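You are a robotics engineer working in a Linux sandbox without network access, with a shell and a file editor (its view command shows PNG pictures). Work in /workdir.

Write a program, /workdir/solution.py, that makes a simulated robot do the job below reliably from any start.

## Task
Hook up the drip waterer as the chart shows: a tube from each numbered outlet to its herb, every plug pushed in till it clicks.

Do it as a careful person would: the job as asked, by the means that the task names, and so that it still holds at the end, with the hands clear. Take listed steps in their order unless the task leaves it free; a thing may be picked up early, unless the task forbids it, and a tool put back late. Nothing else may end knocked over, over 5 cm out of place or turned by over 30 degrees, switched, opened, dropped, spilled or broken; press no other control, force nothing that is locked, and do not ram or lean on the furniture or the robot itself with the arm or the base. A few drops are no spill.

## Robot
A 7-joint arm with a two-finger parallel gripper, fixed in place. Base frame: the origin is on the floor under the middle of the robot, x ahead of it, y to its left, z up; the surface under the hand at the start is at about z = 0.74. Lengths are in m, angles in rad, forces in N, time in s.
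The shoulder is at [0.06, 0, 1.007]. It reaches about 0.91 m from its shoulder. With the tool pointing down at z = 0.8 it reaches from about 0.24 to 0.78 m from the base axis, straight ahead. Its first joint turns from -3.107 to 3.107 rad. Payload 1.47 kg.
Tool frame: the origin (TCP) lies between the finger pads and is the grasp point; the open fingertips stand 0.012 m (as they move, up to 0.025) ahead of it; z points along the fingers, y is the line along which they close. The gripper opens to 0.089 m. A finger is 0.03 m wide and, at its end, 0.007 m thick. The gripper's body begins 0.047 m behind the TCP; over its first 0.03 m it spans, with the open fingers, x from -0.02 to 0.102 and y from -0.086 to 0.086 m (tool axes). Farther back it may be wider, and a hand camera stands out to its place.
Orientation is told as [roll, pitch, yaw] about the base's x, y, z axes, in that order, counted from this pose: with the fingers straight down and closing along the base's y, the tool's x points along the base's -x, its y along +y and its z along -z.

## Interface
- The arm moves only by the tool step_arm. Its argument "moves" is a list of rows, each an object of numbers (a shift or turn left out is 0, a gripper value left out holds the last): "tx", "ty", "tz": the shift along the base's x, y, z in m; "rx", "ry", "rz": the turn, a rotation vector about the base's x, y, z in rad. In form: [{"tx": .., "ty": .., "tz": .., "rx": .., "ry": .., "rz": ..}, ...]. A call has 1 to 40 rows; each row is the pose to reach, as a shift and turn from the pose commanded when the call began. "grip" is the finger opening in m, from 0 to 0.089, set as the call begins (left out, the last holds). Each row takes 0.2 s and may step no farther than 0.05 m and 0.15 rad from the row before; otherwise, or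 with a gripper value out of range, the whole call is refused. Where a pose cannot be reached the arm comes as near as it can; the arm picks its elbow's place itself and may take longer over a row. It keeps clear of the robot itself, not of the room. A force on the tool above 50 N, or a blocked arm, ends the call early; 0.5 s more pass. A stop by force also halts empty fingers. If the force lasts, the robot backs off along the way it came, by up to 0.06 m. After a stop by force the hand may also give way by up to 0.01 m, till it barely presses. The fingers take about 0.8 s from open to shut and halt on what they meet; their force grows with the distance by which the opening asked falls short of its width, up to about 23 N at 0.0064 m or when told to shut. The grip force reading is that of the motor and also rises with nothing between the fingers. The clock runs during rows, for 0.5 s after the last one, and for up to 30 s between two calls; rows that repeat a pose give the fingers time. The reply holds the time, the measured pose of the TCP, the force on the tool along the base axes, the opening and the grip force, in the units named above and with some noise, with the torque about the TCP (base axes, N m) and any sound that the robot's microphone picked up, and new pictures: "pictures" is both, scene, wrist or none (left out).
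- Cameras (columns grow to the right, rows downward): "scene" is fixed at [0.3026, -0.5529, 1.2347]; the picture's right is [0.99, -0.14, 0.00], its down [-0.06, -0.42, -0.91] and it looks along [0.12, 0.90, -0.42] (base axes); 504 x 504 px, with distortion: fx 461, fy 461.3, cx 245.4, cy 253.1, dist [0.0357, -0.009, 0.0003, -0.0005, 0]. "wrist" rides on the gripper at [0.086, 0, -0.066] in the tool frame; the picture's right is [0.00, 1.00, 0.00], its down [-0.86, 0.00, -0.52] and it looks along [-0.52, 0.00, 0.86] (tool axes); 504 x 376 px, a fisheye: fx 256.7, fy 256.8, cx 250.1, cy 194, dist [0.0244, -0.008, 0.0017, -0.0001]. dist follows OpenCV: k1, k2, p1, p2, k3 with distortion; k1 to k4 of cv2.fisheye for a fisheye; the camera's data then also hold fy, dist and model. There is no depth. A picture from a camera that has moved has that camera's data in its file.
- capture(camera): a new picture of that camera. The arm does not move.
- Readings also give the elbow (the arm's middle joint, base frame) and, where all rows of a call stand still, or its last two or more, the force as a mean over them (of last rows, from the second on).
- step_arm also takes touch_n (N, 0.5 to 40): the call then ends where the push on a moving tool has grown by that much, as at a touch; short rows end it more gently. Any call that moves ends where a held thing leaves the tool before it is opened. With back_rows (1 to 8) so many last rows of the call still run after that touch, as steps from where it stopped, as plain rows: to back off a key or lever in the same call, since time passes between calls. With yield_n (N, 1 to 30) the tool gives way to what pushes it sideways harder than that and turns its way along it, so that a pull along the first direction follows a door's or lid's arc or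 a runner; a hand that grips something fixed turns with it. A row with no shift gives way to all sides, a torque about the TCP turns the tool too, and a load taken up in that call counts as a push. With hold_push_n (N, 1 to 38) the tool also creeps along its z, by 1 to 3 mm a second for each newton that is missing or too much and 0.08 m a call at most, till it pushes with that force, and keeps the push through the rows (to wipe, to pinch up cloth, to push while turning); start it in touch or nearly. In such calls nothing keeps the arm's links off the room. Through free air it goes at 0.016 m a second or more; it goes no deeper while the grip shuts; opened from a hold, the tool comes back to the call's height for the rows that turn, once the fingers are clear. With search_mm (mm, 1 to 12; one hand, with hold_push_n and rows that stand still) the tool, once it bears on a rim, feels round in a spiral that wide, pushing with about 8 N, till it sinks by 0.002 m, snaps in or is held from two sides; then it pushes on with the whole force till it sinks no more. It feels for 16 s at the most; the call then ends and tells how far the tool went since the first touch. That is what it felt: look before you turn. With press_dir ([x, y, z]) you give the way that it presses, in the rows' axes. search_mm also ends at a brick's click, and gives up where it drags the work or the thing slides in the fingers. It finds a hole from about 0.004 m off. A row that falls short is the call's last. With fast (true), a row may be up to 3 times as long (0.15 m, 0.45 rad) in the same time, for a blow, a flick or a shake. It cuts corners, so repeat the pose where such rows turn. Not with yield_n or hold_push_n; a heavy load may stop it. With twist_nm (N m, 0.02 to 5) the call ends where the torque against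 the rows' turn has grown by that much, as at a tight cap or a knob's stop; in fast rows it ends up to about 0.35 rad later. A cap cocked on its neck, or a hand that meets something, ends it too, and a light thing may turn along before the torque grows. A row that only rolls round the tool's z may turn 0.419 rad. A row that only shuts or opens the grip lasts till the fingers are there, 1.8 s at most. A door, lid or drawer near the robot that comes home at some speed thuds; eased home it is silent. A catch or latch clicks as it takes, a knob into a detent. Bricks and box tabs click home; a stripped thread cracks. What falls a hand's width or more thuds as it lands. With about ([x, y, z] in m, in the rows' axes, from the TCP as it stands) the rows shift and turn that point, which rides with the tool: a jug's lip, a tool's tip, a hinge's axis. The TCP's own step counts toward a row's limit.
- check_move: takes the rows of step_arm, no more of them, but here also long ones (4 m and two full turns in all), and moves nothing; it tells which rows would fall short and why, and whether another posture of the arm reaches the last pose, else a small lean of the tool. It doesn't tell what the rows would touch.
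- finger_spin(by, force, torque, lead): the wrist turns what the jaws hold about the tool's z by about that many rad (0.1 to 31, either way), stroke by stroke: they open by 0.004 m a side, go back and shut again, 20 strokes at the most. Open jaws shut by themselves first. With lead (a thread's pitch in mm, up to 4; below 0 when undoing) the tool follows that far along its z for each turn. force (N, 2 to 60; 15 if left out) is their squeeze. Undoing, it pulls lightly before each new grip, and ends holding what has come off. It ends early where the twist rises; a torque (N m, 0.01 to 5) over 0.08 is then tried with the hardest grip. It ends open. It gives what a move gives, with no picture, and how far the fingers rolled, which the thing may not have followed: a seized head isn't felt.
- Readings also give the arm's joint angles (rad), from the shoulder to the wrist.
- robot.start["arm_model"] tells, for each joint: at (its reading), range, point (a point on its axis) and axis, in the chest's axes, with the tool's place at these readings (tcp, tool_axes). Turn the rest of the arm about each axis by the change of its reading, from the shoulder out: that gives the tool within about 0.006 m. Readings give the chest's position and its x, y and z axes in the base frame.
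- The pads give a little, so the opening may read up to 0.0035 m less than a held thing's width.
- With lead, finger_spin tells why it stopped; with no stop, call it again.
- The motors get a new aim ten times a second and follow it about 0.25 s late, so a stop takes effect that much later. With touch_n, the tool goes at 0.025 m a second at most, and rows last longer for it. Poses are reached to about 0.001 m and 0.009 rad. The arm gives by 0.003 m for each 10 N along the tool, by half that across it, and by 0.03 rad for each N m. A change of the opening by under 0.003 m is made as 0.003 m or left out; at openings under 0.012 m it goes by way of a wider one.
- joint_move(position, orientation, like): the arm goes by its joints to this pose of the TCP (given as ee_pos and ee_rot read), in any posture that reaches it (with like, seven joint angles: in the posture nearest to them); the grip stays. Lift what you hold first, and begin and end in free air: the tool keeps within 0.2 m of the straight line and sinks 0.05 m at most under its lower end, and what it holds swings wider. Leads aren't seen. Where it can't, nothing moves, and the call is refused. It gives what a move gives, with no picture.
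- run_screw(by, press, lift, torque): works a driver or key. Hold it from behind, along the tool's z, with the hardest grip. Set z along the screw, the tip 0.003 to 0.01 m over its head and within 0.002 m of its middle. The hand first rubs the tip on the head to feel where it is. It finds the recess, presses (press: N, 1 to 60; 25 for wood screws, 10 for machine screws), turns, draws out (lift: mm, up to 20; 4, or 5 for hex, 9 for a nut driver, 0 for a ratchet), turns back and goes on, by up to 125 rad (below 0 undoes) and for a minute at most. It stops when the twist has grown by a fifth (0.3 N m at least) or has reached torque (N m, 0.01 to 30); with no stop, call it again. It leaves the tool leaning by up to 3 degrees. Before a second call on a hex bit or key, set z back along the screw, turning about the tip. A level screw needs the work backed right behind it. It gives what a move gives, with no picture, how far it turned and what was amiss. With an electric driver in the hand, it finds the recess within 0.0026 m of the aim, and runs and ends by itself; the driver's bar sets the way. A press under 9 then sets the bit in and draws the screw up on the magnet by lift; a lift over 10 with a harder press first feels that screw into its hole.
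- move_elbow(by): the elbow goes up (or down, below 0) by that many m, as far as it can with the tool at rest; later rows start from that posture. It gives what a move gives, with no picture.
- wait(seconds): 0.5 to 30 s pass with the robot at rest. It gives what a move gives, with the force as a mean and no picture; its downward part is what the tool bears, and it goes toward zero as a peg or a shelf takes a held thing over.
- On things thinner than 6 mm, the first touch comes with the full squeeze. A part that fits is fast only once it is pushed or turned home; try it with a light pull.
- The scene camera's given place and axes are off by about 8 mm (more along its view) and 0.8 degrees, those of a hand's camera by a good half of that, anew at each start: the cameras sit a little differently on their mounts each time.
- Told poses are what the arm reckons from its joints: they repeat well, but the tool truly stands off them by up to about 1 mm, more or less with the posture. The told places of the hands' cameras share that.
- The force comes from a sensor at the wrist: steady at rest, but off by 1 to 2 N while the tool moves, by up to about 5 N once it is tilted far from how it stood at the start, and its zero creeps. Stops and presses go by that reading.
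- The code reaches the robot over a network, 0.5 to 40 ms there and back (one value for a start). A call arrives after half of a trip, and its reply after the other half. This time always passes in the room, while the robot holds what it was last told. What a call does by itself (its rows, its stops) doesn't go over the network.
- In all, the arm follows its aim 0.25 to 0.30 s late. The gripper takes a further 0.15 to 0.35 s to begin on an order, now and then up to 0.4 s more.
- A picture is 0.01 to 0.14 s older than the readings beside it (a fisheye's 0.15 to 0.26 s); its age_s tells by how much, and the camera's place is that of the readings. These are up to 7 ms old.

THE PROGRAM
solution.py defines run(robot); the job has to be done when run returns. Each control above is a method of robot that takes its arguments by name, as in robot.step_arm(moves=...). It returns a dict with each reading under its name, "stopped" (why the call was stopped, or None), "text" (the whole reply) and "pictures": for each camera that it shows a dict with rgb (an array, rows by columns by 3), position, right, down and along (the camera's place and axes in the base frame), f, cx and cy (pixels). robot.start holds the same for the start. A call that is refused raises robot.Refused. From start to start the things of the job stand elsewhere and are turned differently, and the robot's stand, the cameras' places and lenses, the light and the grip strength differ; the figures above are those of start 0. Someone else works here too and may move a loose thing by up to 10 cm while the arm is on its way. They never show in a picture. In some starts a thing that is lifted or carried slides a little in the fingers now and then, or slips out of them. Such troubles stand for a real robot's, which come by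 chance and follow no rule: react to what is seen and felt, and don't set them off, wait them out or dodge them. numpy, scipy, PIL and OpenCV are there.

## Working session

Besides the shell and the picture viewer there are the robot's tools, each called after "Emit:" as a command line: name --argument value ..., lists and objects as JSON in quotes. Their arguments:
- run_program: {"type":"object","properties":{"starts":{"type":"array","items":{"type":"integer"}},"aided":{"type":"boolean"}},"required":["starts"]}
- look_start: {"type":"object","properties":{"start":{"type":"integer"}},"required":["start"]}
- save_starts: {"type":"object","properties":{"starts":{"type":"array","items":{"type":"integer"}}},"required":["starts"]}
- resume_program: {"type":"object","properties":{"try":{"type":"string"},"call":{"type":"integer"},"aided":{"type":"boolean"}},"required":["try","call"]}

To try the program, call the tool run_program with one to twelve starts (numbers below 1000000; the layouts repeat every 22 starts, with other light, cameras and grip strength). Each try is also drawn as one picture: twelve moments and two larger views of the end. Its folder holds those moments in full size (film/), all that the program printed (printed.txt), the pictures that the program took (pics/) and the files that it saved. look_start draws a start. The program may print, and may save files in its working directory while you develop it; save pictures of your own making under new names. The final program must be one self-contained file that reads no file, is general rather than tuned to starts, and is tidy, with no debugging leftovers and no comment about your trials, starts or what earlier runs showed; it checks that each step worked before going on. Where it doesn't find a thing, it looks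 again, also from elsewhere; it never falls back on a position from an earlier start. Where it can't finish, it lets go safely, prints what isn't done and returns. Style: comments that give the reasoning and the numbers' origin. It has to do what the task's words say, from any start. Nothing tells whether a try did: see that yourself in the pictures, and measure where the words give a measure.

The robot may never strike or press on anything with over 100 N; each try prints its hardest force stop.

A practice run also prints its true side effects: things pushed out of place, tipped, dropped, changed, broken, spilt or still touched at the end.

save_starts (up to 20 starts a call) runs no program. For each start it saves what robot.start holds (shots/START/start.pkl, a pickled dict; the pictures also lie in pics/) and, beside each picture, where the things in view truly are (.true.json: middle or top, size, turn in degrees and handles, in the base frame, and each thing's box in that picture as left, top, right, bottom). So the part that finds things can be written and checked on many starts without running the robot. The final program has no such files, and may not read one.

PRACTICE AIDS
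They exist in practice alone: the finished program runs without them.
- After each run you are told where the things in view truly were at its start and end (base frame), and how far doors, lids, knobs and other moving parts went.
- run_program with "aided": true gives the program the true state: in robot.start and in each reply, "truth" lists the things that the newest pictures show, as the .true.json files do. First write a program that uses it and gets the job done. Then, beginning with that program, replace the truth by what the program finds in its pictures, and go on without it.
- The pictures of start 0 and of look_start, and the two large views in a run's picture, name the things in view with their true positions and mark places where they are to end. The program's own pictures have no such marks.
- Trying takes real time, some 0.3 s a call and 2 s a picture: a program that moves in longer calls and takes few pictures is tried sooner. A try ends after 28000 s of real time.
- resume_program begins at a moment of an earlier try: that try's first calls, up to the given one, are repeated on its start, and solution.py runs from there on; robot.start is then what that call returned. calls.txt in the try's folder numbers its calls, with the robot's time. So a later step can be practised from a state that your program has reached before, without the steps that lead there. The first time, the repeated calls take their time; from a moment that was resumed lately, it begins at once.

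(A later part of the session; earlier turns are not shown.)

```bash
cd /workdir && cat src/e_tubes.py src/f_chart.py src/g_grasp.py
```

```text
# ---------------------------------------------------------------- tubes

class Tracer:
    """Follows tubes through a block of space in which each cell tells how far the views agree on 'dark line'."""
    LAYER = 0.004
    LAYERS = 26
    STEPS = 70
    STRIDE = TUBE_LENGTH / STEPS
    FLOOR = TABLE + TUBE_R

    def __init__(self, survey, boxes):
        self.survey = survey
        self.cost = np.empty((self.LAYERS,) + survey.SHAPE, np.float32)
        cells = survey.point(np.moveaxis(np.indices(survey.SHAPE), 0, -1), 0.0)
        solid = np.zeros(survey.SHAPE, bool)
        for box in boxes:
            u, v, _ = np.moveaxis(box.frame.to_local(cells), -1, 0)
            solid |= (u > CUBE - 0.002) & (u < box.depth) & (np.abs(v) < box.width / 2)
        for k in range(self.LAYERS):
            doubt, count = survey.level('no_tube', self.FLOOR + k * self.LAYER)
            # Where no view can tell, a tube is neither likely nor ruled out.
            self.cost[k] = np.sqrt((doubt * count + 0.3 * 0.3) / (count + 0.3))
            self.cost[k][solid] = 1.0

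    def cost_at(self, points):
        cell = self.survey.cell(points)
        layer = (points[..., 2] - self.FLOOR) / self.LAYER
        return ndimage.map_coordinates(self.cost, [layer, cell[..., 0], cell[..., 1]], order=1, mode='nearest')

    def follow(self, start, targets):
        """Beam search from a plug's rear; for each target plug the cheapest path of about one tube's length."""
        stride = self.STRIDE
        turns, tilts = (a.ravel() * DEG for a in np.meshgrid([0, 6, -6, 13, -13, 22, -22], [0, 9, -9]))
        bending = 0.5 * (turns / (22 * DEG)) ** 2 + 0.12 * (tilts / (9 * DEG)) ** 2
        pos = at_height(start.rear, max(start.rear[2], self.FLOOR))[None]
        yaw, pitch, cost = np.array([start.heading + np.pi]), np.array([-start.pitch]), np.zeros(1)
        ends = np.array([at_height(t.rear, max(t.rear[2], self.FLOOR)) for t in targets])
        history, arrivals = [(pos, None)], {}
        for step in range(1, self.STEPS + 6):
            parent = np.repeat(np.arange(len(pos)), len(turns))
            yaw, pitch = (yaw[:, None] + turns).ravel(), (pitch[:, None] + tilts).ravel()
            way = np.c_[np.cos(yaw) * np.cos(pitch), np.sin(yaw) * np.cos(pitch), np.sin(pitch)]
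            new = pos[parent] + stride * way
            pitch[new[:, 2] < self.FLOOR] = 0.0
            new[:, 2] = np.maximum(new[:, 2], self.FLOOR)
            doubt = (self.cost_at(new) + self.cost_at((new + pos[parent]) / 2)) / 2
            cost = cost[parent] + np.tile(bending, len(pos)) + doubt + 2 * doubt ** 2 + 2 * (new[:, 2] - self.FLOOR)
            # Of paths that reach the same spot in the same direction only the cheapest goes on.
            order = np.argsort(cost)
            order = order[cost[order] < cost.min() + 22]
            key = np.round(np.c_[new[order] / [0.0035, 0.0035, 0.008], yaw[order] / 0.25]).astype(np.int64)
            first = np.unique(key @ [10 ** 9, 10 ** 6, 10 ** 3, 1], return_index=True)[1]
            keep = order[np.sort(first)[:700]]
            pos, yaw, pitch, cost = new[keep], yaw[keep], pitch[keep], cost[keep]
            history.append((pos, parent[keep]))
            if step >= self.STEPS - 6:
                for k, target in enumerate(targets):
                    gap = ends[k] - pos
                    left = gap @ ahead(target.heading)
                    total = (cost * self.STEPS / step + (gap @ left_of(target.heading) / 0.002) ** 2 + (gap[:, 2] / 0.006) ** 2
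                             + (wrap(yaw - target.heading) / 0.35) ** 2 + 99 * (np.abs(left) > 0.6 * stride)
                             + ((step * stride + left - TUBE_LENGTH) / 0.007) ** 2)
                    best = total.argmin()
                    if total[best] < arrivals.get(k, (np.inf,))[0]:
                        arrivals[k] = (total[best], step, best)
        results = []
        for k in range(len(targets)):
            total, step, index = arrivals[k]
            path = []
            for points, parent in history[step::-1]:
                path.append(points[index])
                index = None if parent is None else parent[index]
            results.append((min(total, 200.0), np.array(path[::-1])))
        return results


def pairings(items):
    if not items:
        yield []
    for k in range(1, len(items)):
        for rest in pairings(items[1:k] + items[k + 1:]):
            yield [(items[0], items[k])] + rest


def link_plugs(tracer, plugs, bias):
    """Pairs the plugs up by their tubes and turns each the right way round. `bias` adds to a pair's cost."""
    ends = []
    for k, plug in enumerate(plugs):
        options = [plug] if plug.socket else [plug, plug.reversed()]
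        # The tube's end is the one where the dark goes on beyond the length of a stem.
        doubts = [tracer.cost_at(p.rear - np.array([0.008, 0.012, 0.016])[:, None] * p.axis).mean() for p in options]
        ends += [(k, p) for p, doubt in zip(options, doubts) if doubt < min(doubts) + 0.3]
    found = [tracer.follow(end, [p for _, p in ends]) for _, end in ends]
    links = {}
    for a, b in itertools.combinations(range(len(ends)), 2):
        (there, path), (back, back_path) = found[a][b], found[b][a]
        pair = ends[a][0], ends[b][0]
        cost = min(there, back) + min(abs(there - back), 8) / 2 + bias(plugs[pair[0]], plugs[pair[1]])
        if cost < links.get(pair, (np.inf,))[0]:
            links[pair] = (cost, ends[a][1], ends[b][1], path if there <= back else back_path[::-1])
    ranked = sorted((sum(links[pair][0] for pair in pairing), pairing) for pairing in pairings(list(range(len(plugs)))))
    for total, pairing in ranked[::-1]:
        for a, b in pairing:
            plugs[a].regret[plugs[b]] = plugs[b].regret[plugs[a]] = total - ranked[0][0]
    for a, b in ranked[0][1]:
        cost, first, second, path = links[a, b]
        for plug, end, mate, points in ((plugs[a], first, plugs[b], path), (plugs[b], second, plugs[a], path[::-1])):
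            plug.heading, plug.pitch, plug.mate, plug.tube = end.heading, end.pitch, mate, points
            plug.cost = cost  #dbg


# ---------------------------------------------------------------- the chart and the labels

def hue_of(colour, white):
    """Colour against the white beside it, without its brightness."""
    shares = np.asarray(colour) / white
    return shares / shares.sum()


def chart_colours(view, row):
    """The swatch that each of the chart's lines ends in, from the first line down; None if it can't be read."""
    # The picture is straightened onto a plane about where the chart leans, 0.33 behind the sockets.
    up, left = np.meshgrid(np.arange(0.25, -0.25, -0.00125), np.arange(0.4, -0.4, -0.00125), indexing='ij')
    rgb = view.sample(view.rgb, row.to_base(np.stack([0.33 + 0.45 * up, left, TABLE + 0.2 + 0.9 * up], -1)))
    rgb = cv2.GaussianBlur(rgb, (0, 0), 1.0)
    paper = cv2.blur(cv2.morphologyEx(rgb, cv2.MORPH_CLOSE, disc(41)), (9, 9)) + 1
    shares = rgb / paper
    coloured = (np.ptp(shares, axis=-1) > 0.2 * shares.max(-1)) & (np.ptp(paper, axis=-1) < 0.3 * paper.max(-1))
    labels, _ = ndimage.label(ndimage.binary_opening(coloured, np.ones((3, 3))))
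    places, hues = [], []
    for k, window in enumerate(ndimage.find_objects(labels)):
        spot = labels[window] == k + 1
        if 14 < spot.shape[0] < 50 and 7 < spot.shape[1] < spot.shape[0] and spot.mean() > 0.6:
            places.append(np.array([(w.start + w.stop) / 2 for w in window]))
            hues.append(hue_of(np.median(shares[window][ndimage.binary_erosion(spot)], axis=0), 1.0))
    # The lines are numbered 1 to 5 from the top: an evenly spaced column of five upright, unlike swatches.
    for first, last in itertools.permutations(places, 2):
        way = (last - first) / 4
        if 20 < way[0] < 70 and abs(way[1]) < 0.4 * way[0]:
            gaps = norm(first + np.arange(5)[:, None, None] * way - np.array(places))
            column = np.array(hues)[gaps.argmin(1)]
            if gaps.min(1).max() < 0.22 * way[0] and np.ptp(column, axis=0).max() > 0.15:
                return column
    return None


def tag_colour(views, socket):
    """The colour tag at the left end of the white label, 0.07 by 0.022, that sits above a herb's socket."""
    up, left = np.meshgrid(np.arange(55, 5, -1) * 0.001, np.arange(55, -55, -1) * 0.001, indexing='ij')
    points = socket.box.frame.to_base(np.stack([np.full_like(up, CUBE), left + socket.offset, up + SOCKET_Z], -1))
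    readings = []
    for view in views:
        way = points[25, 20] - view.pos
        facing = way @ ahead(socket.heading) / norm(way) ** 2
        if facing > 0.4 and view.sample(view.seen, points[10:40, 5:95]).min() > 0.5:
            rgb = view.sample(view.rgb, points)
            white = cv2.blur(cv2.dilate(rgb.min(-1), np.ones((1, 3))), (69, 21))[15:36, 51:72]
            row, column = np.add(np.unravel_index(white.argmax(), white.shape), (15, 51))
            paper = np.percentile(rgb[row - 9:row + 10, column - 30:column + 30], 85, axis=(0, 1))
            tag = np.median(rgb[row - 6:row + 7, column - 43:column - 36], axis=(0, 1))
            readings.append((facing, hue_of(tag, paper)))
    return max(readings, key=lambda r: r[0])[1] if readings else None


def match_herbs(swatches, tags):
    """For each line of the chart the index of its herb; None unless every tag is clearly nearest to one swatch."""
    if swatches is None or any(tag is None for tag in tags):
        return None
    gaps = norm(swatches[:, None] - np.array(tags))
    ranked = sorted((gaps[range(5), order].sum(), order) for order in itertools.permutations(range(5)))
    clear = ranked[1][0] - ranked[0][0] > 0.05 and gaps[range(5), ranked[0][1]].max() < 0.15
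    return ranked[0][1] if clear else None


# ---------------------------------------------------------------- grasps

TIP = 0.025             # how far the nearly shut fingertips stand ahead of the TCP
PAD = 0.015             # half a finger's width
FINGER = 0.007          # its thickness
PLUG_GAP = 0.021        # the opening with which the fingers come down round a plug
TUBE_GAP = 0.014        # and round a tube


def hand_points(opening):
    """Points over the fingers, their links, the palm and the camera, in the tool frame."""
    half = opening / 2
    blocks = [((-PAD, PAD), (half, half + FINGER), (-0.014, TIP)), ((-0.011, 0.011), (half, half + 0.012), (-0.014, 0.01)),
              ((-0.035, 0.035), (0.0, 0.049), (-0.12, -0.047)), ((0.072, 0.105), (0.0, 0.022), (-0.095, -0.055))]
    for t in np.linspace(0, 1, 5):
        y, z = half + 0.012 + t * (0.048 - half), -0.014 - t * 0.026
        blocks.append(((-0.008, 0.008), (y, y), (z, z)))
    points = np.concatenate([list(itertools.product(*[np.linspace(a, b, int((b - a) / 0.015) + 2) for a, b in block]))
                             for block in blocks])
    return np.r_[points, points * [1, -1, 1]]


HAND = hand_points(PLUG_GAP)


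def strain(pose):
    """0 for an easy pose, 1 or more for one that the arm can't take."""
    stretch = pose.stretch()
    return max(0.0, (stretch - 0.55) / 0.08, (0.28 - stretch) / 0.07, (abs(pose.wrist_turn()) - 2.4) / 0.4)


def awkwardness(pose, boxes):
    """Cost of bringing the hand down to a pose, infinite if it would touch a box or is out of reach."""
    if strain(pose) >= 1:
        return np.inf
    points = pose.pos + HAND @ pose.axes.T
    room = min(box.distance(points, from_above=True).min() for box in boxes)
    return np.inf if room < 0.003 else strain(pose) ** 2 + max(0.0, 1 - room / 0.01)


def pinch_pose(point, heading, lean, roll, tip_z):
    """The pads' lowest corner is `tip_z` high, and the middle of their ends is over the line through `point`."""
    pose = Pose(point, heading, lean, roll)
    up = attitude(heading, 0.0, roll) @ [0, 0, -1]
    corners = np.array([[x, y, TIP] for x in (-PAD, PAD) for y in (-1, 1)]) * [1, PLUG_GAP / 2 + FINGER, 1]
    rise = (tip_z - point[2] - (corners @ pose.axes[2]).min()) / up[2]
    return pose.shifted(up * rise - ahead(heading) * TIP * np.sin(lean))


class Hold:
    """Where a plug sits between the pads: its shoulder in the tool frame, and the lean at which it is level."""

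    def __init__(self, pose, plug):
        self.shoulder = (plug.shoulder - pose.pos) @ pose.axes * [1, 0, 1]
        self.lean = pose.lean - plug.pitch

    def pose_for(self, shoulder, heading, roll=0.0):
        pose = Pose(shoulder, heading, self.lean, roll)
        return pose.shifted(-pose.axes @ self.shoulder)


def insertion_roll(hold, socket, boxes):
    """The roll about the plug's axis that suits a socket best, with room to twist either way, and its cost."""
    options = []
    for roll in np.array([0, 12, -12, 24, -24, 36, -36]) * DEG:
        # The pads end 0.002 behind the shoulder, so the hand is tried a little short of home.
        poses = [hold.pose_for(socket.mouth - ahead(socket.heading) * 0.004, socket.heading, roll + twist)
                 for twist in (-TWIST, TWIST)]
        options.append((max(awkwardness(pose, boxes) for pose in poses) + 0.6 * abs(roll), roll))
        if options[-1][0] < 0.7 and roll == 0:
            break
    return min(options)


TWIST = 0.22


def plan_plug_grasp(plug, socket, boxes):
    """Cost and pose of the grasp from which the plug can go into the socket: camera ahead, hand leaning back."""
    best = (np.inf, None)
    for lean in np.array([18, 25, 32, 39]) * DEG:
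        point = plug.shoulder - ahead(plug.heading) * (PAD * np.cos(lean) + 0.002)
        poses = [pinch_pose(point, plug.heading, lean, roll, TABLE + 0.0008) for roll in np.array([0, 9, -9]) * DEG]
        cost, pose = min(((awkwardness(p, boxes) + 3 * abs(p.roll) + 2 * (lean - 18 * DEG), p) for p in poses),
                         key=lambda option: option[0])
        if cost < best[0]:
            cost += insertion_roll(Hold(pose, plug), socket, boxes)[0]
            best = min(best, (cost, pose), key=lambda option: option[0])
    return best


def plan_pinch(point, heading, boxes, leans, rolls, tip_z):
    """Cost and pose of a grasp that only serves to move something; the camera may face either way."""
    poses = [pinch_pose(point, way, lean * DEG, roll * DEG, tip_z)
             for way in (heading, wrap(heading + np.pi)) for lean in leans for roll in rolls]
    return min(((awkwardness(p, boxes) + abs(p.lean) + 2 * abs(p.roll) + 0.05 * abs(p.wrist_turn()), p) for p in poses),
               key=lambda option: option[0])


class Clutter:
    """Everything on the table but one plug and the first `own` metres of its tube, as seen from above."""

    def __init__(self, plugs, plug, own):
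        points = [np.full((1, 2), 9.0)]
        for other in plugs:
            if other is not plug:
                outline = [other.centre + other.axis * s + left_of(other.heading) * t
                           for s in (-0.01, -0.003, 0.003, 0.01) for t in (-0.005, 0.005)]
                points.append(np.array(outline + [other.centre + other.axis * s for s in (-0.018, 0.016, 0.021)])[:, :2])
            if other.tube is not None and other is not plug.mate:
                tube = np.concatenate([other.tube, (other.tube[1:] + other.tube[:-1]) / 2])
                if other is plug:
                    along = np.r_[np.arange(len(other.tube)), np.arange(len(other.tube) - 1) + 0.5] * Tracer.STRIDE
                    tube = tube[along > own]
                points.append(tube[:, :2])
        self.tree = cKDTree(np.concatenate(points))

    def room(self, centres, headings, spots=(-0.016, -0.007, 0.002, 0.011)):
        """Free width on either side of a plug lying there, or of a piece of tube."""
        ways = np.stack([np.cos(headings), np.sin(headings)], -1)
        points = np.asarray(centres)[..., None, :2] + np.array(spots)[:, None] * ways[..., None, :]
        return self.tree.query(points)[0].min(-1) - TUBE_R


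def free_width(view, plug):
    """How far to either side of a plug the bare table reaches, in a picture taken from straight above it."""
    along, aside = np.arange(-0.023, 0.022, 0.001), np.arange(-0.03, 0.0301, 0.0005)
    points = Frame(plug.centre, plug.heading).grid(along, aside, plug.centre[2] - 0.002)
    taken = np.maximum(view.sample(view.rubber, points), view.sample(view.orange, points)) > 0.5
    taken &= np.abs(aside) > np.where(np.abs(along) < BODY / 2 + 0.003, PLUG_R + 0.0025, 0.0075)[:, None]
    return np.abs(aside)[ndimage.binary_opening(taken, np.ones((3, 3))).any(0)].min(initial=0.03)


def dragged(chain, shifts):
    """Where a chain of points ends up when its first one is pulled along each of the shifts."""
    chains = np.repeat(chain[None, :, :2], len(shifts), axis=0)
    lengths = norm(np.diff(chain, axis=0))
    for _ in range(20):
        chains[:, 0] += shifts[:, :2] / 20
        for k, length in enumerate(lengths):
            link = chains[:, k + 1] - chains[:, k]
            chains[:, k + 1] = chains[:, k] + link * (length / np.maximum(norm(link), 1e-6))[:, None]
    return chains
```

```bash
cd /workdir && cat src/h_bench.py src/i_job.py
```

```text
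# ---------------------------------------------------------------- what is where

class Setback(Exception):
    """A step didn't work out. The hand is empty and clear, and the bench has to be looked over again."""


class Bench:
    # Camera places (u, v) in the row's frame. They are staggered, so that no tube runs along all baselines.
    SWEEP = [(0.0, 0.28), (-0.14, 0.22), (-0.22, 0.03), (0.03, -0.05), (-0.12, -0.25), (0.02, -0.38)]
    SECOND_LOOK = [(-0.16, -0.45), (-0.30, -0.20), (-0.07, 0.08), (-0.30, 0.25), (-0.10, 0.45)]

    def __init__(self, arm):
        self.arm, self.mount, self.boxes = arm, np.zeros(6), make_boxes()
        self.row = None         # frame at the middle outlet, facing the row of boxes
        self.partner = {}       # the socket at the other end of each socket's tube, by the chart
        self.plugs = []
        self.survey = self.to_edge = None

    def view(self):
        return View(self.arm.reply, self.mount)

    def look(self, camera, heading, lean):
        """A picture with open fingers from as near to a place of the camera as the arm gets with ease."""
        pose = Pose(camera, heading, lean)
        pose = pose.shifted(-pose.axes @ CAMERA_IN_TOOL)
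        outward = 0.005 * ahead(bearing(pose.pos - SHOULDER))
        while pose.stretch() > 0.61:
            pose = pose.shifted(-outward)
        while pose.stretch() < 0.26:
            pose = pose.shifted(outward)
        if not self.arm.travel(pose, rest=2, grip=WIDE_OPEN, pictures='wrist'):
            self.arm.shift([0, 0, 0], rest=2, pictures='wrist')
        return self.view()

    def sweep(self, spots, z=1.10):
        """Pictures from several places, each tilted so that the sockets stay inside its upper edge."""
        places = [self.row.to_base([u, v, z]) for u, v in spots]
        order = range(len(spots))[::1 if norm(places[0] - self.arm.pos) < norm(places[-1] - self.arm.pos) else -1]
        return [self.look(places[k], self.row.heading, np.arctan2(0.09 - spots[k][0], z - 0.81) - 10 * DEG) for k in order]

    def find_row(self):
        """The tubes lie in front of the boxes and along them, which tells where to look for those."""
        frame, here = tube_bundle(self.view()), bearing(self.arm.pos - SHOULDER)
        for swing in (0, -0.8, 0.8, -1.6, 1.6, -2.2):
            if frame is None:
                heading = np.clip(here + swing, -2.2, 2.2)
                frame = tube_bundle(self.look(at_height(SHOULDER + 0.45 * ahead(heading), 1.2), heading, 12 * DEG))
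            if frame is not None:
                views = [self.look(frame.to_base([0.12, 0, 1.2]), frame.heading, 12 * DEG)]
                frame = tube_bundle(views[0]) or frame
                self.row = Frame(frame.to_base([0.14, 0, 0]), frame.heading)
                if self.place_boxes(views + self.sweep([(0, -0.2), (0, 0.2)], 1.17), views):
                    ends = sorted((s.mouth for s in self.sockets), key=lambda p: p @ left_of(self.row.heading))
                    self.row = Frame(self.boxes[0].frame.origin, bearing(ends[-1] - ends[0]) - np.pi / 2)
                    return views
                frame = None
        raise Setback('the waterer and the herb boxes were not found')

    def place_boxes(self, views, kept=None):
        for spots in ([], [(0.02, -0.3), (0.04, 0.0), (0.02, 0.3)], [(0.09, 0.25), (0.1, -0.02), (0.09, -0.3)]):
            views = views + (self.sweep(spots, 1.15) if spots else [])
            if find_boxes(views, self.row, self.boxes):
                if kept is not None:
                    kept[:] = views
                return True
        return False

    @property
    def sockets(self):
        return [socket for box in self.boxes for socket in box.sockets]

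    def study(self):
        """The first look round: the boxes, the camera's own place, the tubes and the chart."""
        high = self.find_row()
        views = self.sweep(self.SWEEP)
        for _ in range(2):
            plugs = find_plugs(Survey(views, self.row), self.inside_a_box)
            if len(plugs) >= 5:
                self.mount = calibrate(high + views, plugs, self.mount)
        say('mount', self.mount.round(4))  #dbg
        self.take_stock(views)
        self.read_chart(views)

    def read_chart(self, views):
        outlets, herbs = self.sockets[:5], self.sockets[5:]
        for v, z, lean in ((0.0, 1.27, 58), (-0.12, 1.25, 62), (0.12, 1.22, 62), (-0.25, 1.27, 58)):
            swatches = chart_colours(self.look(self.row.to_base([0, v, z]), self.row.heading, lean * DEG), self.row)
            order = match_herbs(swatches, [tag_colour(views, herb) for herb in herbs])
            if order:
                for number, (outlet, k) in enumerate(zip(outlets, order), 1):
                    outlet.name, herbs[k].name = f'outlet {number}', f'the herb of outlet {number}'
                    self.partner.update({outlet: herbs[k], herbs[k]: outlet})
                return
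            if swatches is not None:
                views = views + [self.look(box.frame.to_base([-0.14, v / 4, 1.04]), box.frame.heading, 36 * DEG)
                                 for box in self.boxes[1:]]
        raise Setback('the chart could not be matched with the labels')

    def inside_a_box(self, point):
        """The labels' red and orange tags are no plugs."""
        return min(box.distance(point) for box in self.boxes) < 0.004

    def take_stock(self, views=None):
        """Finds the boxes, all ten plugs and the tubes between them anew."""
        views = views or self.sweep(self.SWEEP)
        if not self.place_boxes(views):
            raise Setback('the boxes were not found again')
        for more in ([], self.SECOND_LOOK):
            views = views + (self.sweep(more, 1.05) if more else [])
            self.survey = Survey(views, self.row)
            for socket in self.sockets:
                socket.plugged = socket.plugged and unexplained_orange(views, socket.seated_plug(), []) > 0.25
            plugs = [socket.seated_plug() for socket in self.sockets if socket.plugged]
            plugs += find_plugs(self.survey, self.inside_a_box, plugs, 10 - len(plugs))
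            if len(plugs) == 10:
                break
        else:
            keep('lost', self, plugs)  #dbg
            raise Setback(f'only {len(plugs)} of the ten plugs were found')
        before = self.recognise(plugs)
        # What earlier looks said about the pairs counts too, but no more than a clear new look can overrule.
        link_plugs(Tracer(self.survey, self.boxes), plugs,
                   lambda a, b: min([old.regret.get(mate, 30) for old in before[a] for mate in before[b]] + [30]) / 2)
        self.plugs = plugs
        warmth, count = self.survey.level('warmth', TABLE)
        table = cv2.morphologyEx(((warmth > 0.4) & (count > 0.5)).astype(np.uint8), cv2.MORPH_CLOSE, disc(21))
        self.to_edge = ndimage.distance_transform_edt(table) * self.survey.STEP
        keep('stock', self, plugs)  #dbg

    def recognise(self, plugs):
        """For each plug, the plugs of the last look that it may be: one if it lies where it lay."""
        before = {}
        for plug in plugs:
            for old in self.plugs:
                if (old.socket is plug.socket and (plug.socket or norm(old.centre - plug.centre) < 0.009)
                        and abs(np.sin(old.heading - plug.heading)) < 0.4):
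                    before[plug], plug.troubles = [old], old.troubles
        moved = [old for old in self.plugs if [old] not in before.values()]
        return {plug: before.get(plug, moved) for plug in plugs}

    def edge_distance(self, points):
        return ndimage.map_coordinates(self.to_edge, np.moveaxis(self.survey.cell(np.atleast_2d(points)), -1, 0), order=1)

    def open_links(self):
        return [(outlet, self.partner[outlet]) for outlet in self.sockets[:5]
                if not (outlet.plugged and self.partner[outlet].plugged)]


# ---------------------------------------------------------------- the job

CARRY_Z = TABLE + 0.105     # of a carried plug: over the tubes that arch down from the sockets, and the rims
FREE_Z = TABLE + 0.23       # of the TCP: the hand may go anywhere at this height
ROOM = PLUG_GAP / 2 + FINGER


class Job:
    def __init__(self, robot):
        self.arm = Arm(robot)
        self.bench = Bench(self.arm)

    # -------- choosing

    def hindrance(self, plug, socket):
        """0 for a plug that can be taken as it lies, 1 if it has to be moved first."""
        bench = self.bench
        if (plug.troubles or abs(plug.centre[2] - TABLE - PLUG_R) > 0.005 or bench.edge_distance(plug.centre)[0] < 0.015
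                or plan_plug_grasp(plug, socket, bench.boxes)[1] is None):
            return 1.0
        room = Clutter(bench.plugs, plug, 0.06).room(plug.centre, plug.heading)
        return float(np.clip((ROOM + 0.004 - room) / 0.01, 0, 1))

    def choose(self):
        """The next plug and its socket. A tube that has been begun is finished first."""
        bench = self.bench
        loose = [plug for plug in bench.plugs if not plug.socket]
        for plug in loose:
            if plug.mate.socket and not bench.partner[plug.mate.socket].plugged:
                return plug, bench.partner[plug.mate.socket]
        # Short links go first: their loops stay near the waterer, off the plugs that still lie about.
        links = [link for link in bench.open_links() if not (link[0].plugged or link[1].plugged)]
        spans = [norm(outlet.mouth - herb.mouth) for outlet, herb in links]
        options = []
        for (outlet, herb), span in zip(links, spans):
            for plug in loose:
                # The plugs keep their sides, so that the tube hangs in an open U.
                if span < min(spans) + 0.12 and not plug.mate.socket and \
                        (plug.centre - plug.mate.centre) @ (herb.mouth - outlet.mouth) > 0:
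                    way = norm(plug.centre - herb.mouth) + norm(plug.mate.centre - outlet.mouth)
                    at_herb, at_outlet = self.hindrance(plug, herb), self.hindrance(plug.mate, outlet)
                    options.append((way + at_herb + 0.5 * at_outlet, plug, herb))
                    options.append((way + at_outlet + 0.7 * at_herb + 0.3, plug.mate, outlet))
        if not options:
            raise Setback('the tubes do not lead where they should')
        return min(options, key=lambda option: option[0])[1:]

    # -------- taking hold and letting go

    def look_down_at(self, point, pose, pictures=2):
        """Close pictures of a point: one from the side for its height, the last from straight above."""
        aside = 0.08 * ahead(self.bench.row.heading) * (1 if norm((point - SHOULDER)[:2]) < 0.36 else -1)
        camera = at_height(point, TABLE + 0.235)
        return [self.bench.look(camera + shift, pose.heading, max(pose.lean, 10 * DEG)) for shift in (aside, 0)[-pictures:]]

    def look_closely(self, plug, pose):
        """Places a plug exactly, and returns the picture from above it."""
        views = self.look_down_at(plug.centre, pose)
        seen, share = fit_plug(views, plug, [other for other in self.bench.plugs if other is not plug])
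        say('close', share, (seen.centre - plug.centre).round(4), seen.centre[2], wrap(seen.heading - plug.heading) / DEG, seen.pitch / DEG)  #dbg
        if share < 0.55 or norm(seen.centre - plug.centre) > 0.012 or abs(wrap(seen.heading - plug.heading)) > 0.4:
            self.let_go()
            raise Setback('a plug is no longer where it was')
        plug.centre, plug.heading, plug.pitch = seen.centre, seen.heading, seen.pitch
        return views[-1]

    def pinch(self, pose, gap, widths, touch=True):
        """Comes down round something and grips it. True if the fingers then read a width in the range given."""
        arm, up = self.arm, attitude(pose.heading, 0.0, pose.roll) @ [0, 0, -1]
        over = pose.shifted(up * 0.03)
        if not (arm.move(over.at_height(max(arm.pos[2], over.pos[2])), rest=4, grip=gap)
                and arm.move(over, pose.shifted(up * 0.009), pace=0.025)):
            return False
        arm.move(pose.shifted(-up * 0.005 * touch), pace=0.0015, touch_n=3)
        say('touch', arm.pos - pose.pos, arm.reply['stopped'])  #dbg
        if (arm.pos - pose.pos) @ up > 0.002 or norm(arm.pos - pose.pos) > 0.007:
            return False
        if touch:
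            arm.shift(up * 0.0008)
        arm.shift([0, 0, 0], grip=0.0, pictures='wrist')
        return widths[0] < arm.opening < widths[1]

    def let_go(self):
        """Opens just enough to clear what was held, and rises."""
        arm = self.arm
        if arm.opening < PLUG_GAP - 0.003:
            arm.shift([0, 0, 0], grip=PLUG_GAP + 0.001 if arm.opening > 0.009 else TUBE_GAP)
        pose = arm.pose
        if pose.pos[2] < FREE_Z:
            clear = pose.shifted(attitude(pose.heading, 0.0, pose.roll) @ [0, 0, -0.03])
            arm.move(clear, self.within_reach(clear.at_height(max(FREE_Z, clear.pos[2]))), pace=0.03)

    @staticmethod
    def within_reach(pose):
        outward = 0.005 * ahead(bearing(pose.pos - SHOULDER))
        while pose.stretch() > 0.63:
            pose = pose.shifted(-outward)
        while pose.stretch() < 0.21:
            pose = pose.shifted(outward)
        return pose

    def take(self, plug, socket):
        """Grips a plug for its socket and returns how it sits in the hand."""
        boxes = self.bench.boxes
        view = self.look_closely(plug, plan_plug_grasp(plug, socket, boxes)[1])
        pose = plan_plug_grasp(plug, socket, boxes)[1]
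        say('free', free_width(view, plug), pose and (pose.lean / DEG, pose.roll / DEG, pose.stretch()))  #dbg
        if (pose is None or free_width(view, plug) < ROOM - 0.001 or abs(plug.centre[2] - TABLE - PLUG_R) > 0.004
                or not self.pinch(pose, PLUG_GAP, (0.013, 0.0162))):
            plug.troubles += 1
            self.let_go()
            raise Setback('a plug could not be gripped where it lay')
        # The fingers have just touched the table, which gives the height better than the pictures do.
        tips = self.arm.pos[2] - pose.pos[2]
        if plug.centre[2] < TABLE + PLUG_R + 0.0015 and abs(plug.pitch) < 4 * DEG:
            plug.centre[2], plug.pitch = TABLE + PLUG_R + tips, 0.0
        return Hold(self.arm.pose, plug)

    def spot_cost(self, plug, centres, headings, own):
        """How poor a place on the table is for taking a plug up again."""
        bench = self.bench
        centres = np.c_[centres[:, :2], np.full(len(centres), TABLE + PLUG_R)]
        out = centres - SHOULDER
        reach = norm(out[:, :2])
        shortfalls = [(0.036 - Clutter(bench.plugs, plug, own).room(centres, headings)) * 50,
                      (0.085 - np.min([box.distance(centres, from_above=True) for box in bench.boxes], axis=0)) * 25,
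                      (0.05 - bench.edge_distance(centres)) * 40, (0.29 - reach) * 20, (reach - 0.72) * 15,
                      (np.abs(wrap(bearing(out) - headings)) - 2.2) * 2]
        if plug.mate.socket:
            shortfalls.append((norm(centres - plug.mate.rear) - 0.52) * 50)
        return np.maximum(shortfalls, 0).sum(0)

    def clear_spot(self, plug):
        """Cost, shift and turn to a better place. A tube gives way to the side, but springs back lengthwise."""
        shifts = Frame([0, 0, 0], plug.heading).grid(*[np.arange(-0.16, 0.161, 0.01)] * 2, 0.0).reshape(-1, 3)
        turns = np.arctan(shifts @ left_of(plug.heading) / 0.18)
        costs = (self.spot_cost(plug, plug.centre + shifts, plug.heading + turns, 0.3) + 3 * norm(shifts)
                 + 3 * np.abs(shifts @ ahead(plug.heading)) + plug.troubles * (norm(shifts) < 0.025))
        best = costs.argmin()
        return costs[best], shifts[best], turns[best]

    def set_down(self, pose, over):
        """Takes what is held over to a pose on the table, `over` metres above it, and lets go there."""
        arm = self.arm
        arm.move(arm.pose.at_height(max(arm.pos[2], pose.pos[2] + over)), pace=0.01, touch_n=8)
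        arm.move(pose.at_height(arm.pos[2]), pace=0.02, touch_n=8)
        arm.move(arm.pose.at_height(pose.pos[2] + 0.001), pace=0.005, touch_n=4)
        self.let_go()

    def rearrange(self, plug):
        """Moves a plug that can't be taken as it lies, by its top or by its tube, to where it can."""
        boxes, options = self.bench.boxes, []
        clutter = Clutter(self.bench.plugs, plug, 0.36)
        # Fingertips that stop 0.0015 below its axis pass over the tubes beside it, but not over one on top.
        others = [norm(other.centre - plug.centre) for other in self.bench.plugs if other is not plug]
        covered = clutter.room(plug.centre, plug.heading) < 0.004 and plug.centre[2] < TABLE + PLUG_R + 0.003
        if not covered and min(others) > 0.03 and abs(plug.pitch) < 20 * DEG:
            cost, pose = plan_pinch(plug.centre, plug.heading, boxes, (0,), (0,), plug.centre[2] - 0.0018)
            options.append((cost + self.clear_spot(plug)[0] + 0.8 * (plug.troubles > 1), pose, None, None))
        shifts = Frame([0, 0, 0], 0.0).grid(*[np.arange(-0.18, 0.181, 0.015)] * 2, 0.0).reshape(-1, 3)
        tube, last = plug.tube, -9
        for k in range(3, 40):
            onward = bearing(tube[k + 2] - tube[k - 2])
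            if (k < last + 5 or len(options) > 4 or tube[k, 2] > TABLE + 0.022 or self.bench.edge_distance(tube[k])[0] < 0.02
                    or clutter.room(tube[k], onward, (-0.01, 0, 0.01)) < TUBE_GAP / 2 + FINGER + 0.002):
                continue
            cost, pose = plan_pinch(at_height(tube[k], TABLE + TUBE_R), onward, boxes, (0, 20, 40), (0,), TABLE + 0.0008)
            if np.isfinite(cost):
                last = k
                chains = dragged(np.r_[tube[k:0:-2], [plug.rear, plug.centre]], shifts)
                costs = (self.spot_cost(plug, chains[:, -1], bearing(chains[:, -1] - chains[:, -2]), 0.36) + 3 * norm(shifts)
                         + 9 * (shifts @ ahead(onward) < -0.2 * norm(shifts)) + 9 * (norm(shifts) < 0.03)
                         + np.array([9 * (strain(pose.shifted(shift)) > 0.9) for shift in shifts])
                         + 9 * (self.bench.edge_distance(tube[k] + shifts) < 0.02)
                         + 9 * (np.min([box.distance(tube[k] + shifts, True) for box in boxes], axis=0) < 0.07))
                options.append((cost + costs.min() + 0.4 + 0.015 * k, pose, k, shifts[costs.argmin()]))
        options = sorted((option for option in options if np.isfinite(option[0])), key=lambda option: option[0])
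        say('rearrange', covered, plug.troubles, [(round(o[0], 2), o[2], o[3]) for o in options])  #dbg
        if not options:
            raise Setback('a plug lies where the hand can reach neither it nor its tube')
        _, pose, k, shift = options[max(plug.troubles - 2, 0) % len(options)]
        plug.troubles += 1
        if k is None:
            self.move_by_top(plug, pose)
        else:
            self.move_by_tube(tube[k], pose, shift)

    def move_by_top(self, plug, pose):
        self.look_closely(plug, pose)
        heading = plug.heading + np.pi * (np.cos(pose.heading - plug.heading) < 0)
        pose = pinch_pose(plug.centre, heading, 0.0, 0.0, max(plug.centre[2], TABLE + PLUG_R) - 0.0018)
        if not self.pinch(pose, PLUG_GAP, (0.011, 0.0175), touch=False):
            self.let_go()
            raise Setback('a plug could not be picked out')
        _, shift, turn = self.clear_spot(plug)
        say('by top', shift, turn / DEG)  #dbg
        goal = Pose(pose.pos + shift + UP * (TABLE + PLUG_R - plug.centre[2]), heading + turn)
        self.set_down(goal, 0.025)
        plug.centre, plug.heading, plug.troubles = at_height(plug.centre + shift, TABLE + PLUG_R), plug.heading + turn, 0

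    def move_by_tube(self, point, pose, shift):
        view = self.look_down_at(point, pose, 1)[0]
        aside = np.arange(-0.009, 0.0091, 0.0005)
        profile = view.sample(view.rubber, Frame(point, pose.heading).grid([-0.005, 0, 0.005], aside, point[2])).mean(0)
        profile = ndimage.uniform_filter1d(profile, 11)
        best = np.argmax(profile - 10 * np.abs(aside))
        say('by tube', point, shift, profile[best], aside[best])  #dbg
        pose = pose.shifted(left_of(pose.heading) * aside[best])
        if profile[best] < 0.4 or not self.pinch(pose, TUBE_GAP, (0.0025, 0.008)):
            self.let_go()
            raise Setback('a tube could not be gripped')
        self.set_down(pose.shifted(shift), 0.02)

    # -------- carrying and plugging in

    def carry(self, plug, hold, socket):
        """Lifts the plug, turns it to face the row, and takes it along a lane 0.11 in front of the sockets."""
        arm, bench = self.arm, self.bench
        roll = insertion_roll(hold, socket, bench.boxes)[1]
        goal = at_height(socket.mouth - 0.06 * ahead(socket.heading), CARRY_Z)
        start = at_height(plug.shoulder - 0.015 * plug.axis, CARRY_Z)
        outward = -ahead(bench.row.heading)
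        way = []
        for share in (0.25, 0.5, 0.75):
            point = start + (goal - start) * share
            room = min(box.distance(at_height(point, SOCKET_Z)) for box in bench.boxes)
            way.append(point + outward * max(0.09 - room, 0))
        first = hold.pose_for(start, plug.heading, arm.pose.roll)
        last = hold.pose_for(goal, socket.heading, roll)
        yaw = arm.yaw_between(first, last, arm.wrist_turn)
        poses = [hold.pose_for(point, plug.heading + yaw * share, roll * share) for point, share in zip(way, (0.5, 0.85, 1))]
        poses = [arm.pose.shifted(UP * 0.02)] + [self.within_reach(pose) for pose in [first] + poses + [last]]
        arrived = arm.move(*poses, pace=0.04, rest=2, touch_n=8, pictures='wrist')
        if not arrived or arm.opening < 0.011:
            self.give_up_plug(plug, hold, 'a tube caught on the way')

    def give_up_plug(self, plug, hold, why):
        """Lays the plug down at the nearest clear place, if it is still in the hand."""
        arm = self.arm
        say('give up', why)  #dbg
        if arm.opening > 0.011:
            plug.centre = at_height(arm.pos + arm.axes @ hold.shoulder - ahead(arm.pose.heading) * BODY / 2, TABLE + PLUG_R)
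            plug.heading, plug.pitch = arm.pose.heading, 0.0
            _, shift, turn = self.clear_spot(plug)
            plug.centre, plug.heading = plug.centre + shift, plug.heading + turn
            self.set_down(self.within_reach(hold.pose_for(plug.shoulder, plug.heading)), CARRY_Z - TABLE)
        self.let_go()
        raise Setback(why)

    def line_up(self, plug, hold, socket):
        """Brings the stem to 0.005 before the socket, going by pictures of its cube."""
        arm, box = self.arm, socket.box
        for offsets, reach, back in ((box.offsets, 0.009, 0.016), ([socket.offset], 0.004, None)):
            view = self.bench.view()
            frame, contrast = settle_frame([view], box.frame, offsets, reach, 0.0)
            say('cube', round(contrast, 2), box.frame.to_local(frame.origin).round(4))  #dbg
            if contrast < 0.2:
                arm.move(arm.pose.shifted(UP * 0.04 - 0.03 * ahead(socket.heading)))
                self.give_up_plug(plug, hold, 'a box is no longer where it was')
            box.frame = frame
            if back:
                roll = insertion_roll(hold, socket, self.bench.boxes)[1]
                pose = hold.pose_for(socket.mouth - back * ahead(socket.heading), socket.heading, roll)
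                if not arm.move(pose.shifted(UP * 0.02 - 0.005 * ahead(socket.heading)), pose, pace=0.02, rest=2,
                                touch_n=6, pictures='wrist'):
                    arm.move(arm.pose.shifted(UP * 0.04 - 0.03 * ahead(socket.heading)))
                    self.give_up_plug(plug, hold, 'something is in the way of a socket')

    def push_home(self, hold, socket):
        """Pushes the plug in with a to-and-fro twist; True at the click.

        The fit's friction is more than it takes to slide a herb box, about 12 N. A twist uses that friction
        up sideways, so that the plug creeps home under a lighter push.
        """
        arm, way, tare = self.arm, ahead(socket.heading), self.arm.force

        def depth():
            return (arm.pos + arm.axes @ hold.shoulder - socket.mouth) @ way

        def report(tag):  #dbg
            say(tag, socket.box.frame.axes @ (arm.pos + arm.axes @ hold.shoulder - socket.mouth), (socket.box.frame.axes @ (arm.force - tare)).round(1), arm.reply.get('heard'))  #dbg

        arm.move(hold.pose_for(socket.mouth - 0.0065 * way, socket.heading, arm.pose.roll), pace=0.002, rest=2, touch_n=6)
        report('enter')  #dbg
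        if depth() < -0.0095:
            return False
        clicked = False
        for attempt in range(16):
            force = arm.force - tare
            push = -force @ way
            # Arm and pads give about 0.0005 per newton along the plug, a third of that across it.
            advance = way * np.clip((9.5 + 0.5 * attempt - push) * 0.0005, 0, 0.005) + (force + push * way) * 0.00012
            twists = [0, 0.5, 1, 0.5, 0, -0.5, -1, -0.5, 0, 0.5, 1, 0.5, 0, -0.5, -1, -0.5, 0, 0, 0]
            arm.step([np.r_[advance, way * TWIST * t] for t in twists], about=(arm.axes @ hold.shoulder).tolist())
            report('twist')  #dbg
            clicked = 'snap' in str(arm.reply.get('heard')) or 'click' in str(arm.reply.get('heard'))
            if clicked or depth() > 0.02 or arm.opening < 0.011:
                break
        force = arm.force - tare
        arm.shift(way * (force @ way) * 0.0004, rest=1)
        return clicked

    def connect(self, plug, socket):
        hold = self.take(plug, socket)
        self.carry(plug, hold, socket)
        self.line_up(plug, hold, socket)
        if not self.push_home(hold, socket):
            self.arm.move(self.arm.pose.shifted(-0.03 * ahead(socket.heading)), pace=0.005)
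            self.give_up_plug(plug, hold, f'a plug did not click into {socket.name}')
        socket.plugged, plug.socket, plug.heading = True, socket, socket.heading
        self.let_go()

    def work(self):
        bench = self.bench
        bench.study()
        for _ in range(30):
            try:
                plug, socket = self.choose()
                say('== next', socket.name, bench.row.to_local(plug.centre).round(3), self.hindrance(plug, socket))  #dbg
                if self.hindrance(plug, socket) < 1:
                    self.connect(plug, socket)
                else:
                    self.rearrange(plug)
            except Setback as setback:
                say('SETBACK', setback)  #dbg
            bench.take_stock()
            if not bench.open_links():
                return


def run(robot):
    job = Job(robot)
    try:
        job.work()
    except Setback as setback:
        print(f'Stopped: {setback}.')
    for outlet, herb in job.bench.open_links():
        print(f'Not done: the tube from {outlet.name} to its herb.')
```

```bash
cd /workdir && cat dev.py mk.py rp.py mont.py; ls runs; ls runs/021_start22 runs/021_start41; cat runs/021_start22/printed.txt | tail -30
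```

```text
import glob,json,pickle,os,sys,cv2,numpy as np
from mont import mont
def build():
    return ''.join(open(f).read() for f in sorted(glob.glob('/workdir/src/*.py')))
def load(f):
    p=json.load(open(f.replace('.png','.json'))); p['rgb']=cv2.imread(f)[...,::-1].copy(); return p
def core(g):
    open('/tmp/core_%d.py'%os.getpid(),'w').write(build()); exec(compile(build(),'/tmp/core_%d.py'%os.getpid(),'exec'),g)
def truth_plugs(s):
    P=[]
    for k in (s%22,s%22+22,s%22+44):
        for c in('wrist','scene'):
            f=f'/workdir/shots/{k}/pics/000_{c}.true.json'
            if os.path.exists(f):
                for t in json.load(open(f))['things']:
                    if t['name']=='tube plug' and all(np.linalg.norm(np.array(t['centre'])-p)>.004 for p in P): P.append(np.array(t['centre']))
    return np.array(P)
def fake(f,opening=.0888):
    """reply for a saved picture; the tool pose from the start's camera-in-tool"""
    from scipy.spatial.transform import Rotation as Ro
    d=os.path.dirname(f); p=load(f); p0=json.load(open(d+'/000_wrist.json'))
    ax=lambda p:np.array([p['right'],p['down'],p['along']]).T
    R0=np.diag([-1.,1,-1]); s=int(d.split('start')[1].split('/')[0])
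    r=pickle.load(open(f'/workdir/shots/{s}/start.pkl','rb')); Rt=Ro.from_euler('xyz',r['ee_rot']).as_matrix()@R0
    C=Rt.T@ax(p0); t=(np.array(p0['position'])-r['ee_pos'])@Rt
    R=Ro.from_matrix(ax(p)@C.T).as_matrix()
    return dict(pictures=dict(wrist=p),opening=opening,ee_pos=np.array(p['position'])-R@t,ee_rot=Ro.from_matrix(R@R0).as_euler('xyz'))
def draw(S,boxes,P,name='no_tube',z=.7428):
    M=S.level(name,z)[0]; M=cv2.cvtColor(np.clip(M*200,0,255).astype(np.uint8),cv2.COLOR_GRAY2BGR)
    c=lambda p:(S.cell(np.array(p))[...,::-1]*16).astype(np.int32)
    for b in boxes:
        if b.frame:
            for lo,hi in b.blocks(): cv2.polylines(M,[c(b.frame.to_base([[lo[0],lo[1],0],[lo[0],hi[1],0],[hi[0],hi[1],0],[hi[0],lo[1],0]]))],True,(255,255,0),1,16,4)
    cols=[(0,0,255),(0,255,0),(255,80,0),(0,255,255),(255,0,255)]; k=0
    for i,p in enumerate(P):
        cv2.line(M,tuple(c(p.centre-p.axis*.013)),tuple(c(p.centre+p.axis*.024)),(0,120,255),2,16,4)
        if p.mate is not None and p.mate in P[i:]: cv2.polylines(M,[c(p.tube)],False,cols[k%5],1,16,4); k+=1
    return M[::-1,::-1][110:430,120:900].copy()
class Logged:
    """passes calls on, keeps the replies (without pixels) and a log"""
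    def __init__(s,robot):
        import time
        s.r=robot; s.Refused=robot.Refused; s.start=robot.start; s.log=open('log.txt','w'); s.f=open('replies.pkl','wb'); s.n=0; s.t0=time.time(); s.keep('start',{},robot.start)
    def keep(s,name,kw,r):
        q=dict(r); q['pictures']={c:{k:(cv2.imencode('.png',np.asarray(v)[...,::-1])[1] if k=='rgb' else v) for k,v in p.items()} for c,p in (r.get('pictures') or {}).items()}
        pickle.dump((name,kw,q),s.f); s.f.flush()
    def say(s,*a):
        print(*a,file=s.log,flush=True)
    def __getattr__(s,name):
        def call(**kw):
            import time
            r=getattr(s.r,name)(**kw); s.n+=1; s.keep(name,kw,r)
            if name!='check_move' and 'ee_pos' in r:
                s.say(f"  #{s.n} {name[:4]} n{len(kw.get('moves',[]))}",{k:v for k,v in kw.items() if k not in('moves','pictures')} or '','PIC' if r.get('pictures') else '','t%.0f/%.0f'%(r['clock'],time.time()-s.t0),np.round(r['ee_pos'],4).tolist(),'F',np.round(r['wrist_force'],1).tolist(),'o',r['opening'],'j',np.round(r['joint angles'],1).tolist(),r.get('heard') or '',r['stopped'] or '')
            else: s.say(f"  #{s.n} {name}",r.get('text','')[:200].replace('\n',' '))
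            return r
        return call
def replies(d):
    out=[]; f=open(d+'/replies.pkl','rb')
    while True:
        try: name,kw,r=pickle.load(f)
        except Exception: return out
        for p in r['pictures'].values(): p['rgb']=cv2.imdecode(p['rgb'],1)[...,::-1].copy()
        out.append((name,kw,r))
def shots(d): return [r for _,_,r in replies(d) if 'wrist' in r['pictures']]
class Replay:
    class Refused(Exception): pass
    class End(BaseException): pass
    def __init__(s,d,upto=10**9): s.q=replies(d); s.start=s.q[0][2]; s.n=0; s.upto=upto
    def say(s,*a): print(*a)
    def __getattr__(s,name):
        def call(**kw):
            s.n+=1
            if s.n>=min(len(s.q),s.upto+1) or s.q[s.n][0]!=name: raise Replay.End(s.n)
            return s.q[s.n][2]
        return call
def devrun(g,robot,fn=None):
    """runs the program with logging; g = its globals"""
    import traceback
    np.set_printoptions(precision=4,suppress=True,linewidth=200)
    if not isinstance(robot,Replay): robot=Logged(robot)
    def say(*a): robot.say(*[round(float(x),4) if isinstance(x,(float,np.floating)) else x for x in a])
    n=[0]
    def keep(tag,b,plugs):
        n[0]+=1
        say(tag,n[0],[x.quality for x in b.boxes],[(b.row.to_local(x.frame.origin)[:2].round(3).tolist(),round(float(x.frame.heading-b.row.heading)*57.3,1)) for x in b.boxes])
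        if tag=='stock': say('   links',[(round(p.cost),round(sorted(p.regret.values())[1]),'S'*(bool(p.socket)+bool(p.mate.socket))) for i,p in enumerate(plugs) if p.mate in plugs[i:]])
        if not isinstance(robot,Replay): cv2.imwrite('map%02d.png'%n[0],draw(b.survey,b.boxes,plugs))
    g['say']=say; g['keep']=keep
    try: (fn or g['run_'])(robot)
    except Exception: say(traceback.format_exc()); print(traceback.format_exc()[-600:])
import sys
from dev import build
s=build()
if len(sys.argv)>1 and sys.argv[1]=='final':
    s=''.join(l for l in s.splitlines(True) if '#dbg' not in l)
    import re; s=re.sub(r'\n\n\n(?= +\S)','\n\n',s)
else:
    s=s.replace('def run(robot):','def run_(robot):')+"\n\ndef run(robot):\n    import sys; sys.path.insert(0,'/workdir')\n    import dev; dev.devrun(globals(),robot)\n"
open('solution.py','w').write(s)
from dev import *
core(globals()); run_=run
def replay(d,upto=10**9):
    "re-runs the program on a recorded try; returns the job"
    R=Replay(d,upto); box=[]
    def fn(robot):
        box.append(Job(robot)); box[0].work()
    try: devrun(globals(),R,fn)
    except Replay.End as e: print('replay end',e)
    return box[0]
import sys,cv2,numpy as np
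def mont(files,cols,out,scale=1,labels=None):
    ims=[cv2.imread(f) if isinstance(f,str) else f for f in files]
    ims=[cv2.resize(i,None,fx=scale,fy=scale,interpolation=cv2.INTER_CUBIC if scale>1 else cv2.INTER_AREA) for i in ims]
    h=max(i.shape[0] for i in ims);w=max(i.shape[1] for i in ims)
    rows=(len(ims)+cols-1)//cols
    M=np.zeros((rows*h,cols*w,3),np.uint8)
    for k,i in enumerate(ims):
        i=i.copy()
        if labels: cv2.putText(i,str(labels[k]),(3,14),0,0.5,(255,0,255),1)
        M[k//cols*h:k//cols*h+i.shape[0],k%cols*w:k%cols*w+i.shape[1]]=i
    cv2.imwrite(out,M)
if __name__=='__main__':
    mont(sys.argv[4:],int(sys.argv[2]),sys.argv[1],float(sys.argv[3]),[f.split('/')[-1] for f in sys.argv[4:]])
003_start4
004_start0
005_start0
006_start0
007_start0
008_start0
009_start0
010_start0
011_start0
012_start0
013_start22
013_start23
013_start24
013_start25
013_start26
013_start27
013_start28
013_start29
013_start30
013_start31
013_start32
014_start33
014_start34
014_start35
014_start36
014_start37
014_start38
014_start39
014_start40
014_start41
014_start42
014_start43
016_start22
016_start25
016_start31
016_start36
016_start37
016_start38
016_start39
016_start41
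017_start0
018_start0
019_start22
019_start41
020_start22
020_start41
021_start22
021_start41
runs/021_start22:
calls.txt
film
film.png
log.txt
map01.png
map02.png
map03.png
map04.png
map05.png
map06.png
map07.png
map08.png
map09.png
map10.png
map11.png
map12.png
map13.png
map14.png
map15.png
map16.png
map17.png
map18.png
map19.png
map20.png
map21.png
map22.png
map23.png
map24.png
map25.png
map26.png
map27.png
map28.png
map29.png
map30.png
map31.png
pics
printed.txt
replies.pkl
solution.py

runs/021_start41:
calls.txt
film
film.png
log.txt
map01.png
map02.png
map03.png
map04.png
map05.png
map06.png
map07.png
map08.png
map09.png
map10.png
map11.png
map12.png
map13.png
map14.png
map15.png
map16.png
map17.png
pics
printed.txt
replies.pkl
solution.py
Not done: the tube from outlet 2 to its herb.
Not done: the tube from outlet 3 to its herb.
Not done: the tube from outlet 4 to its herb.
Not done: the tube from outlet 5 to its herb.
```

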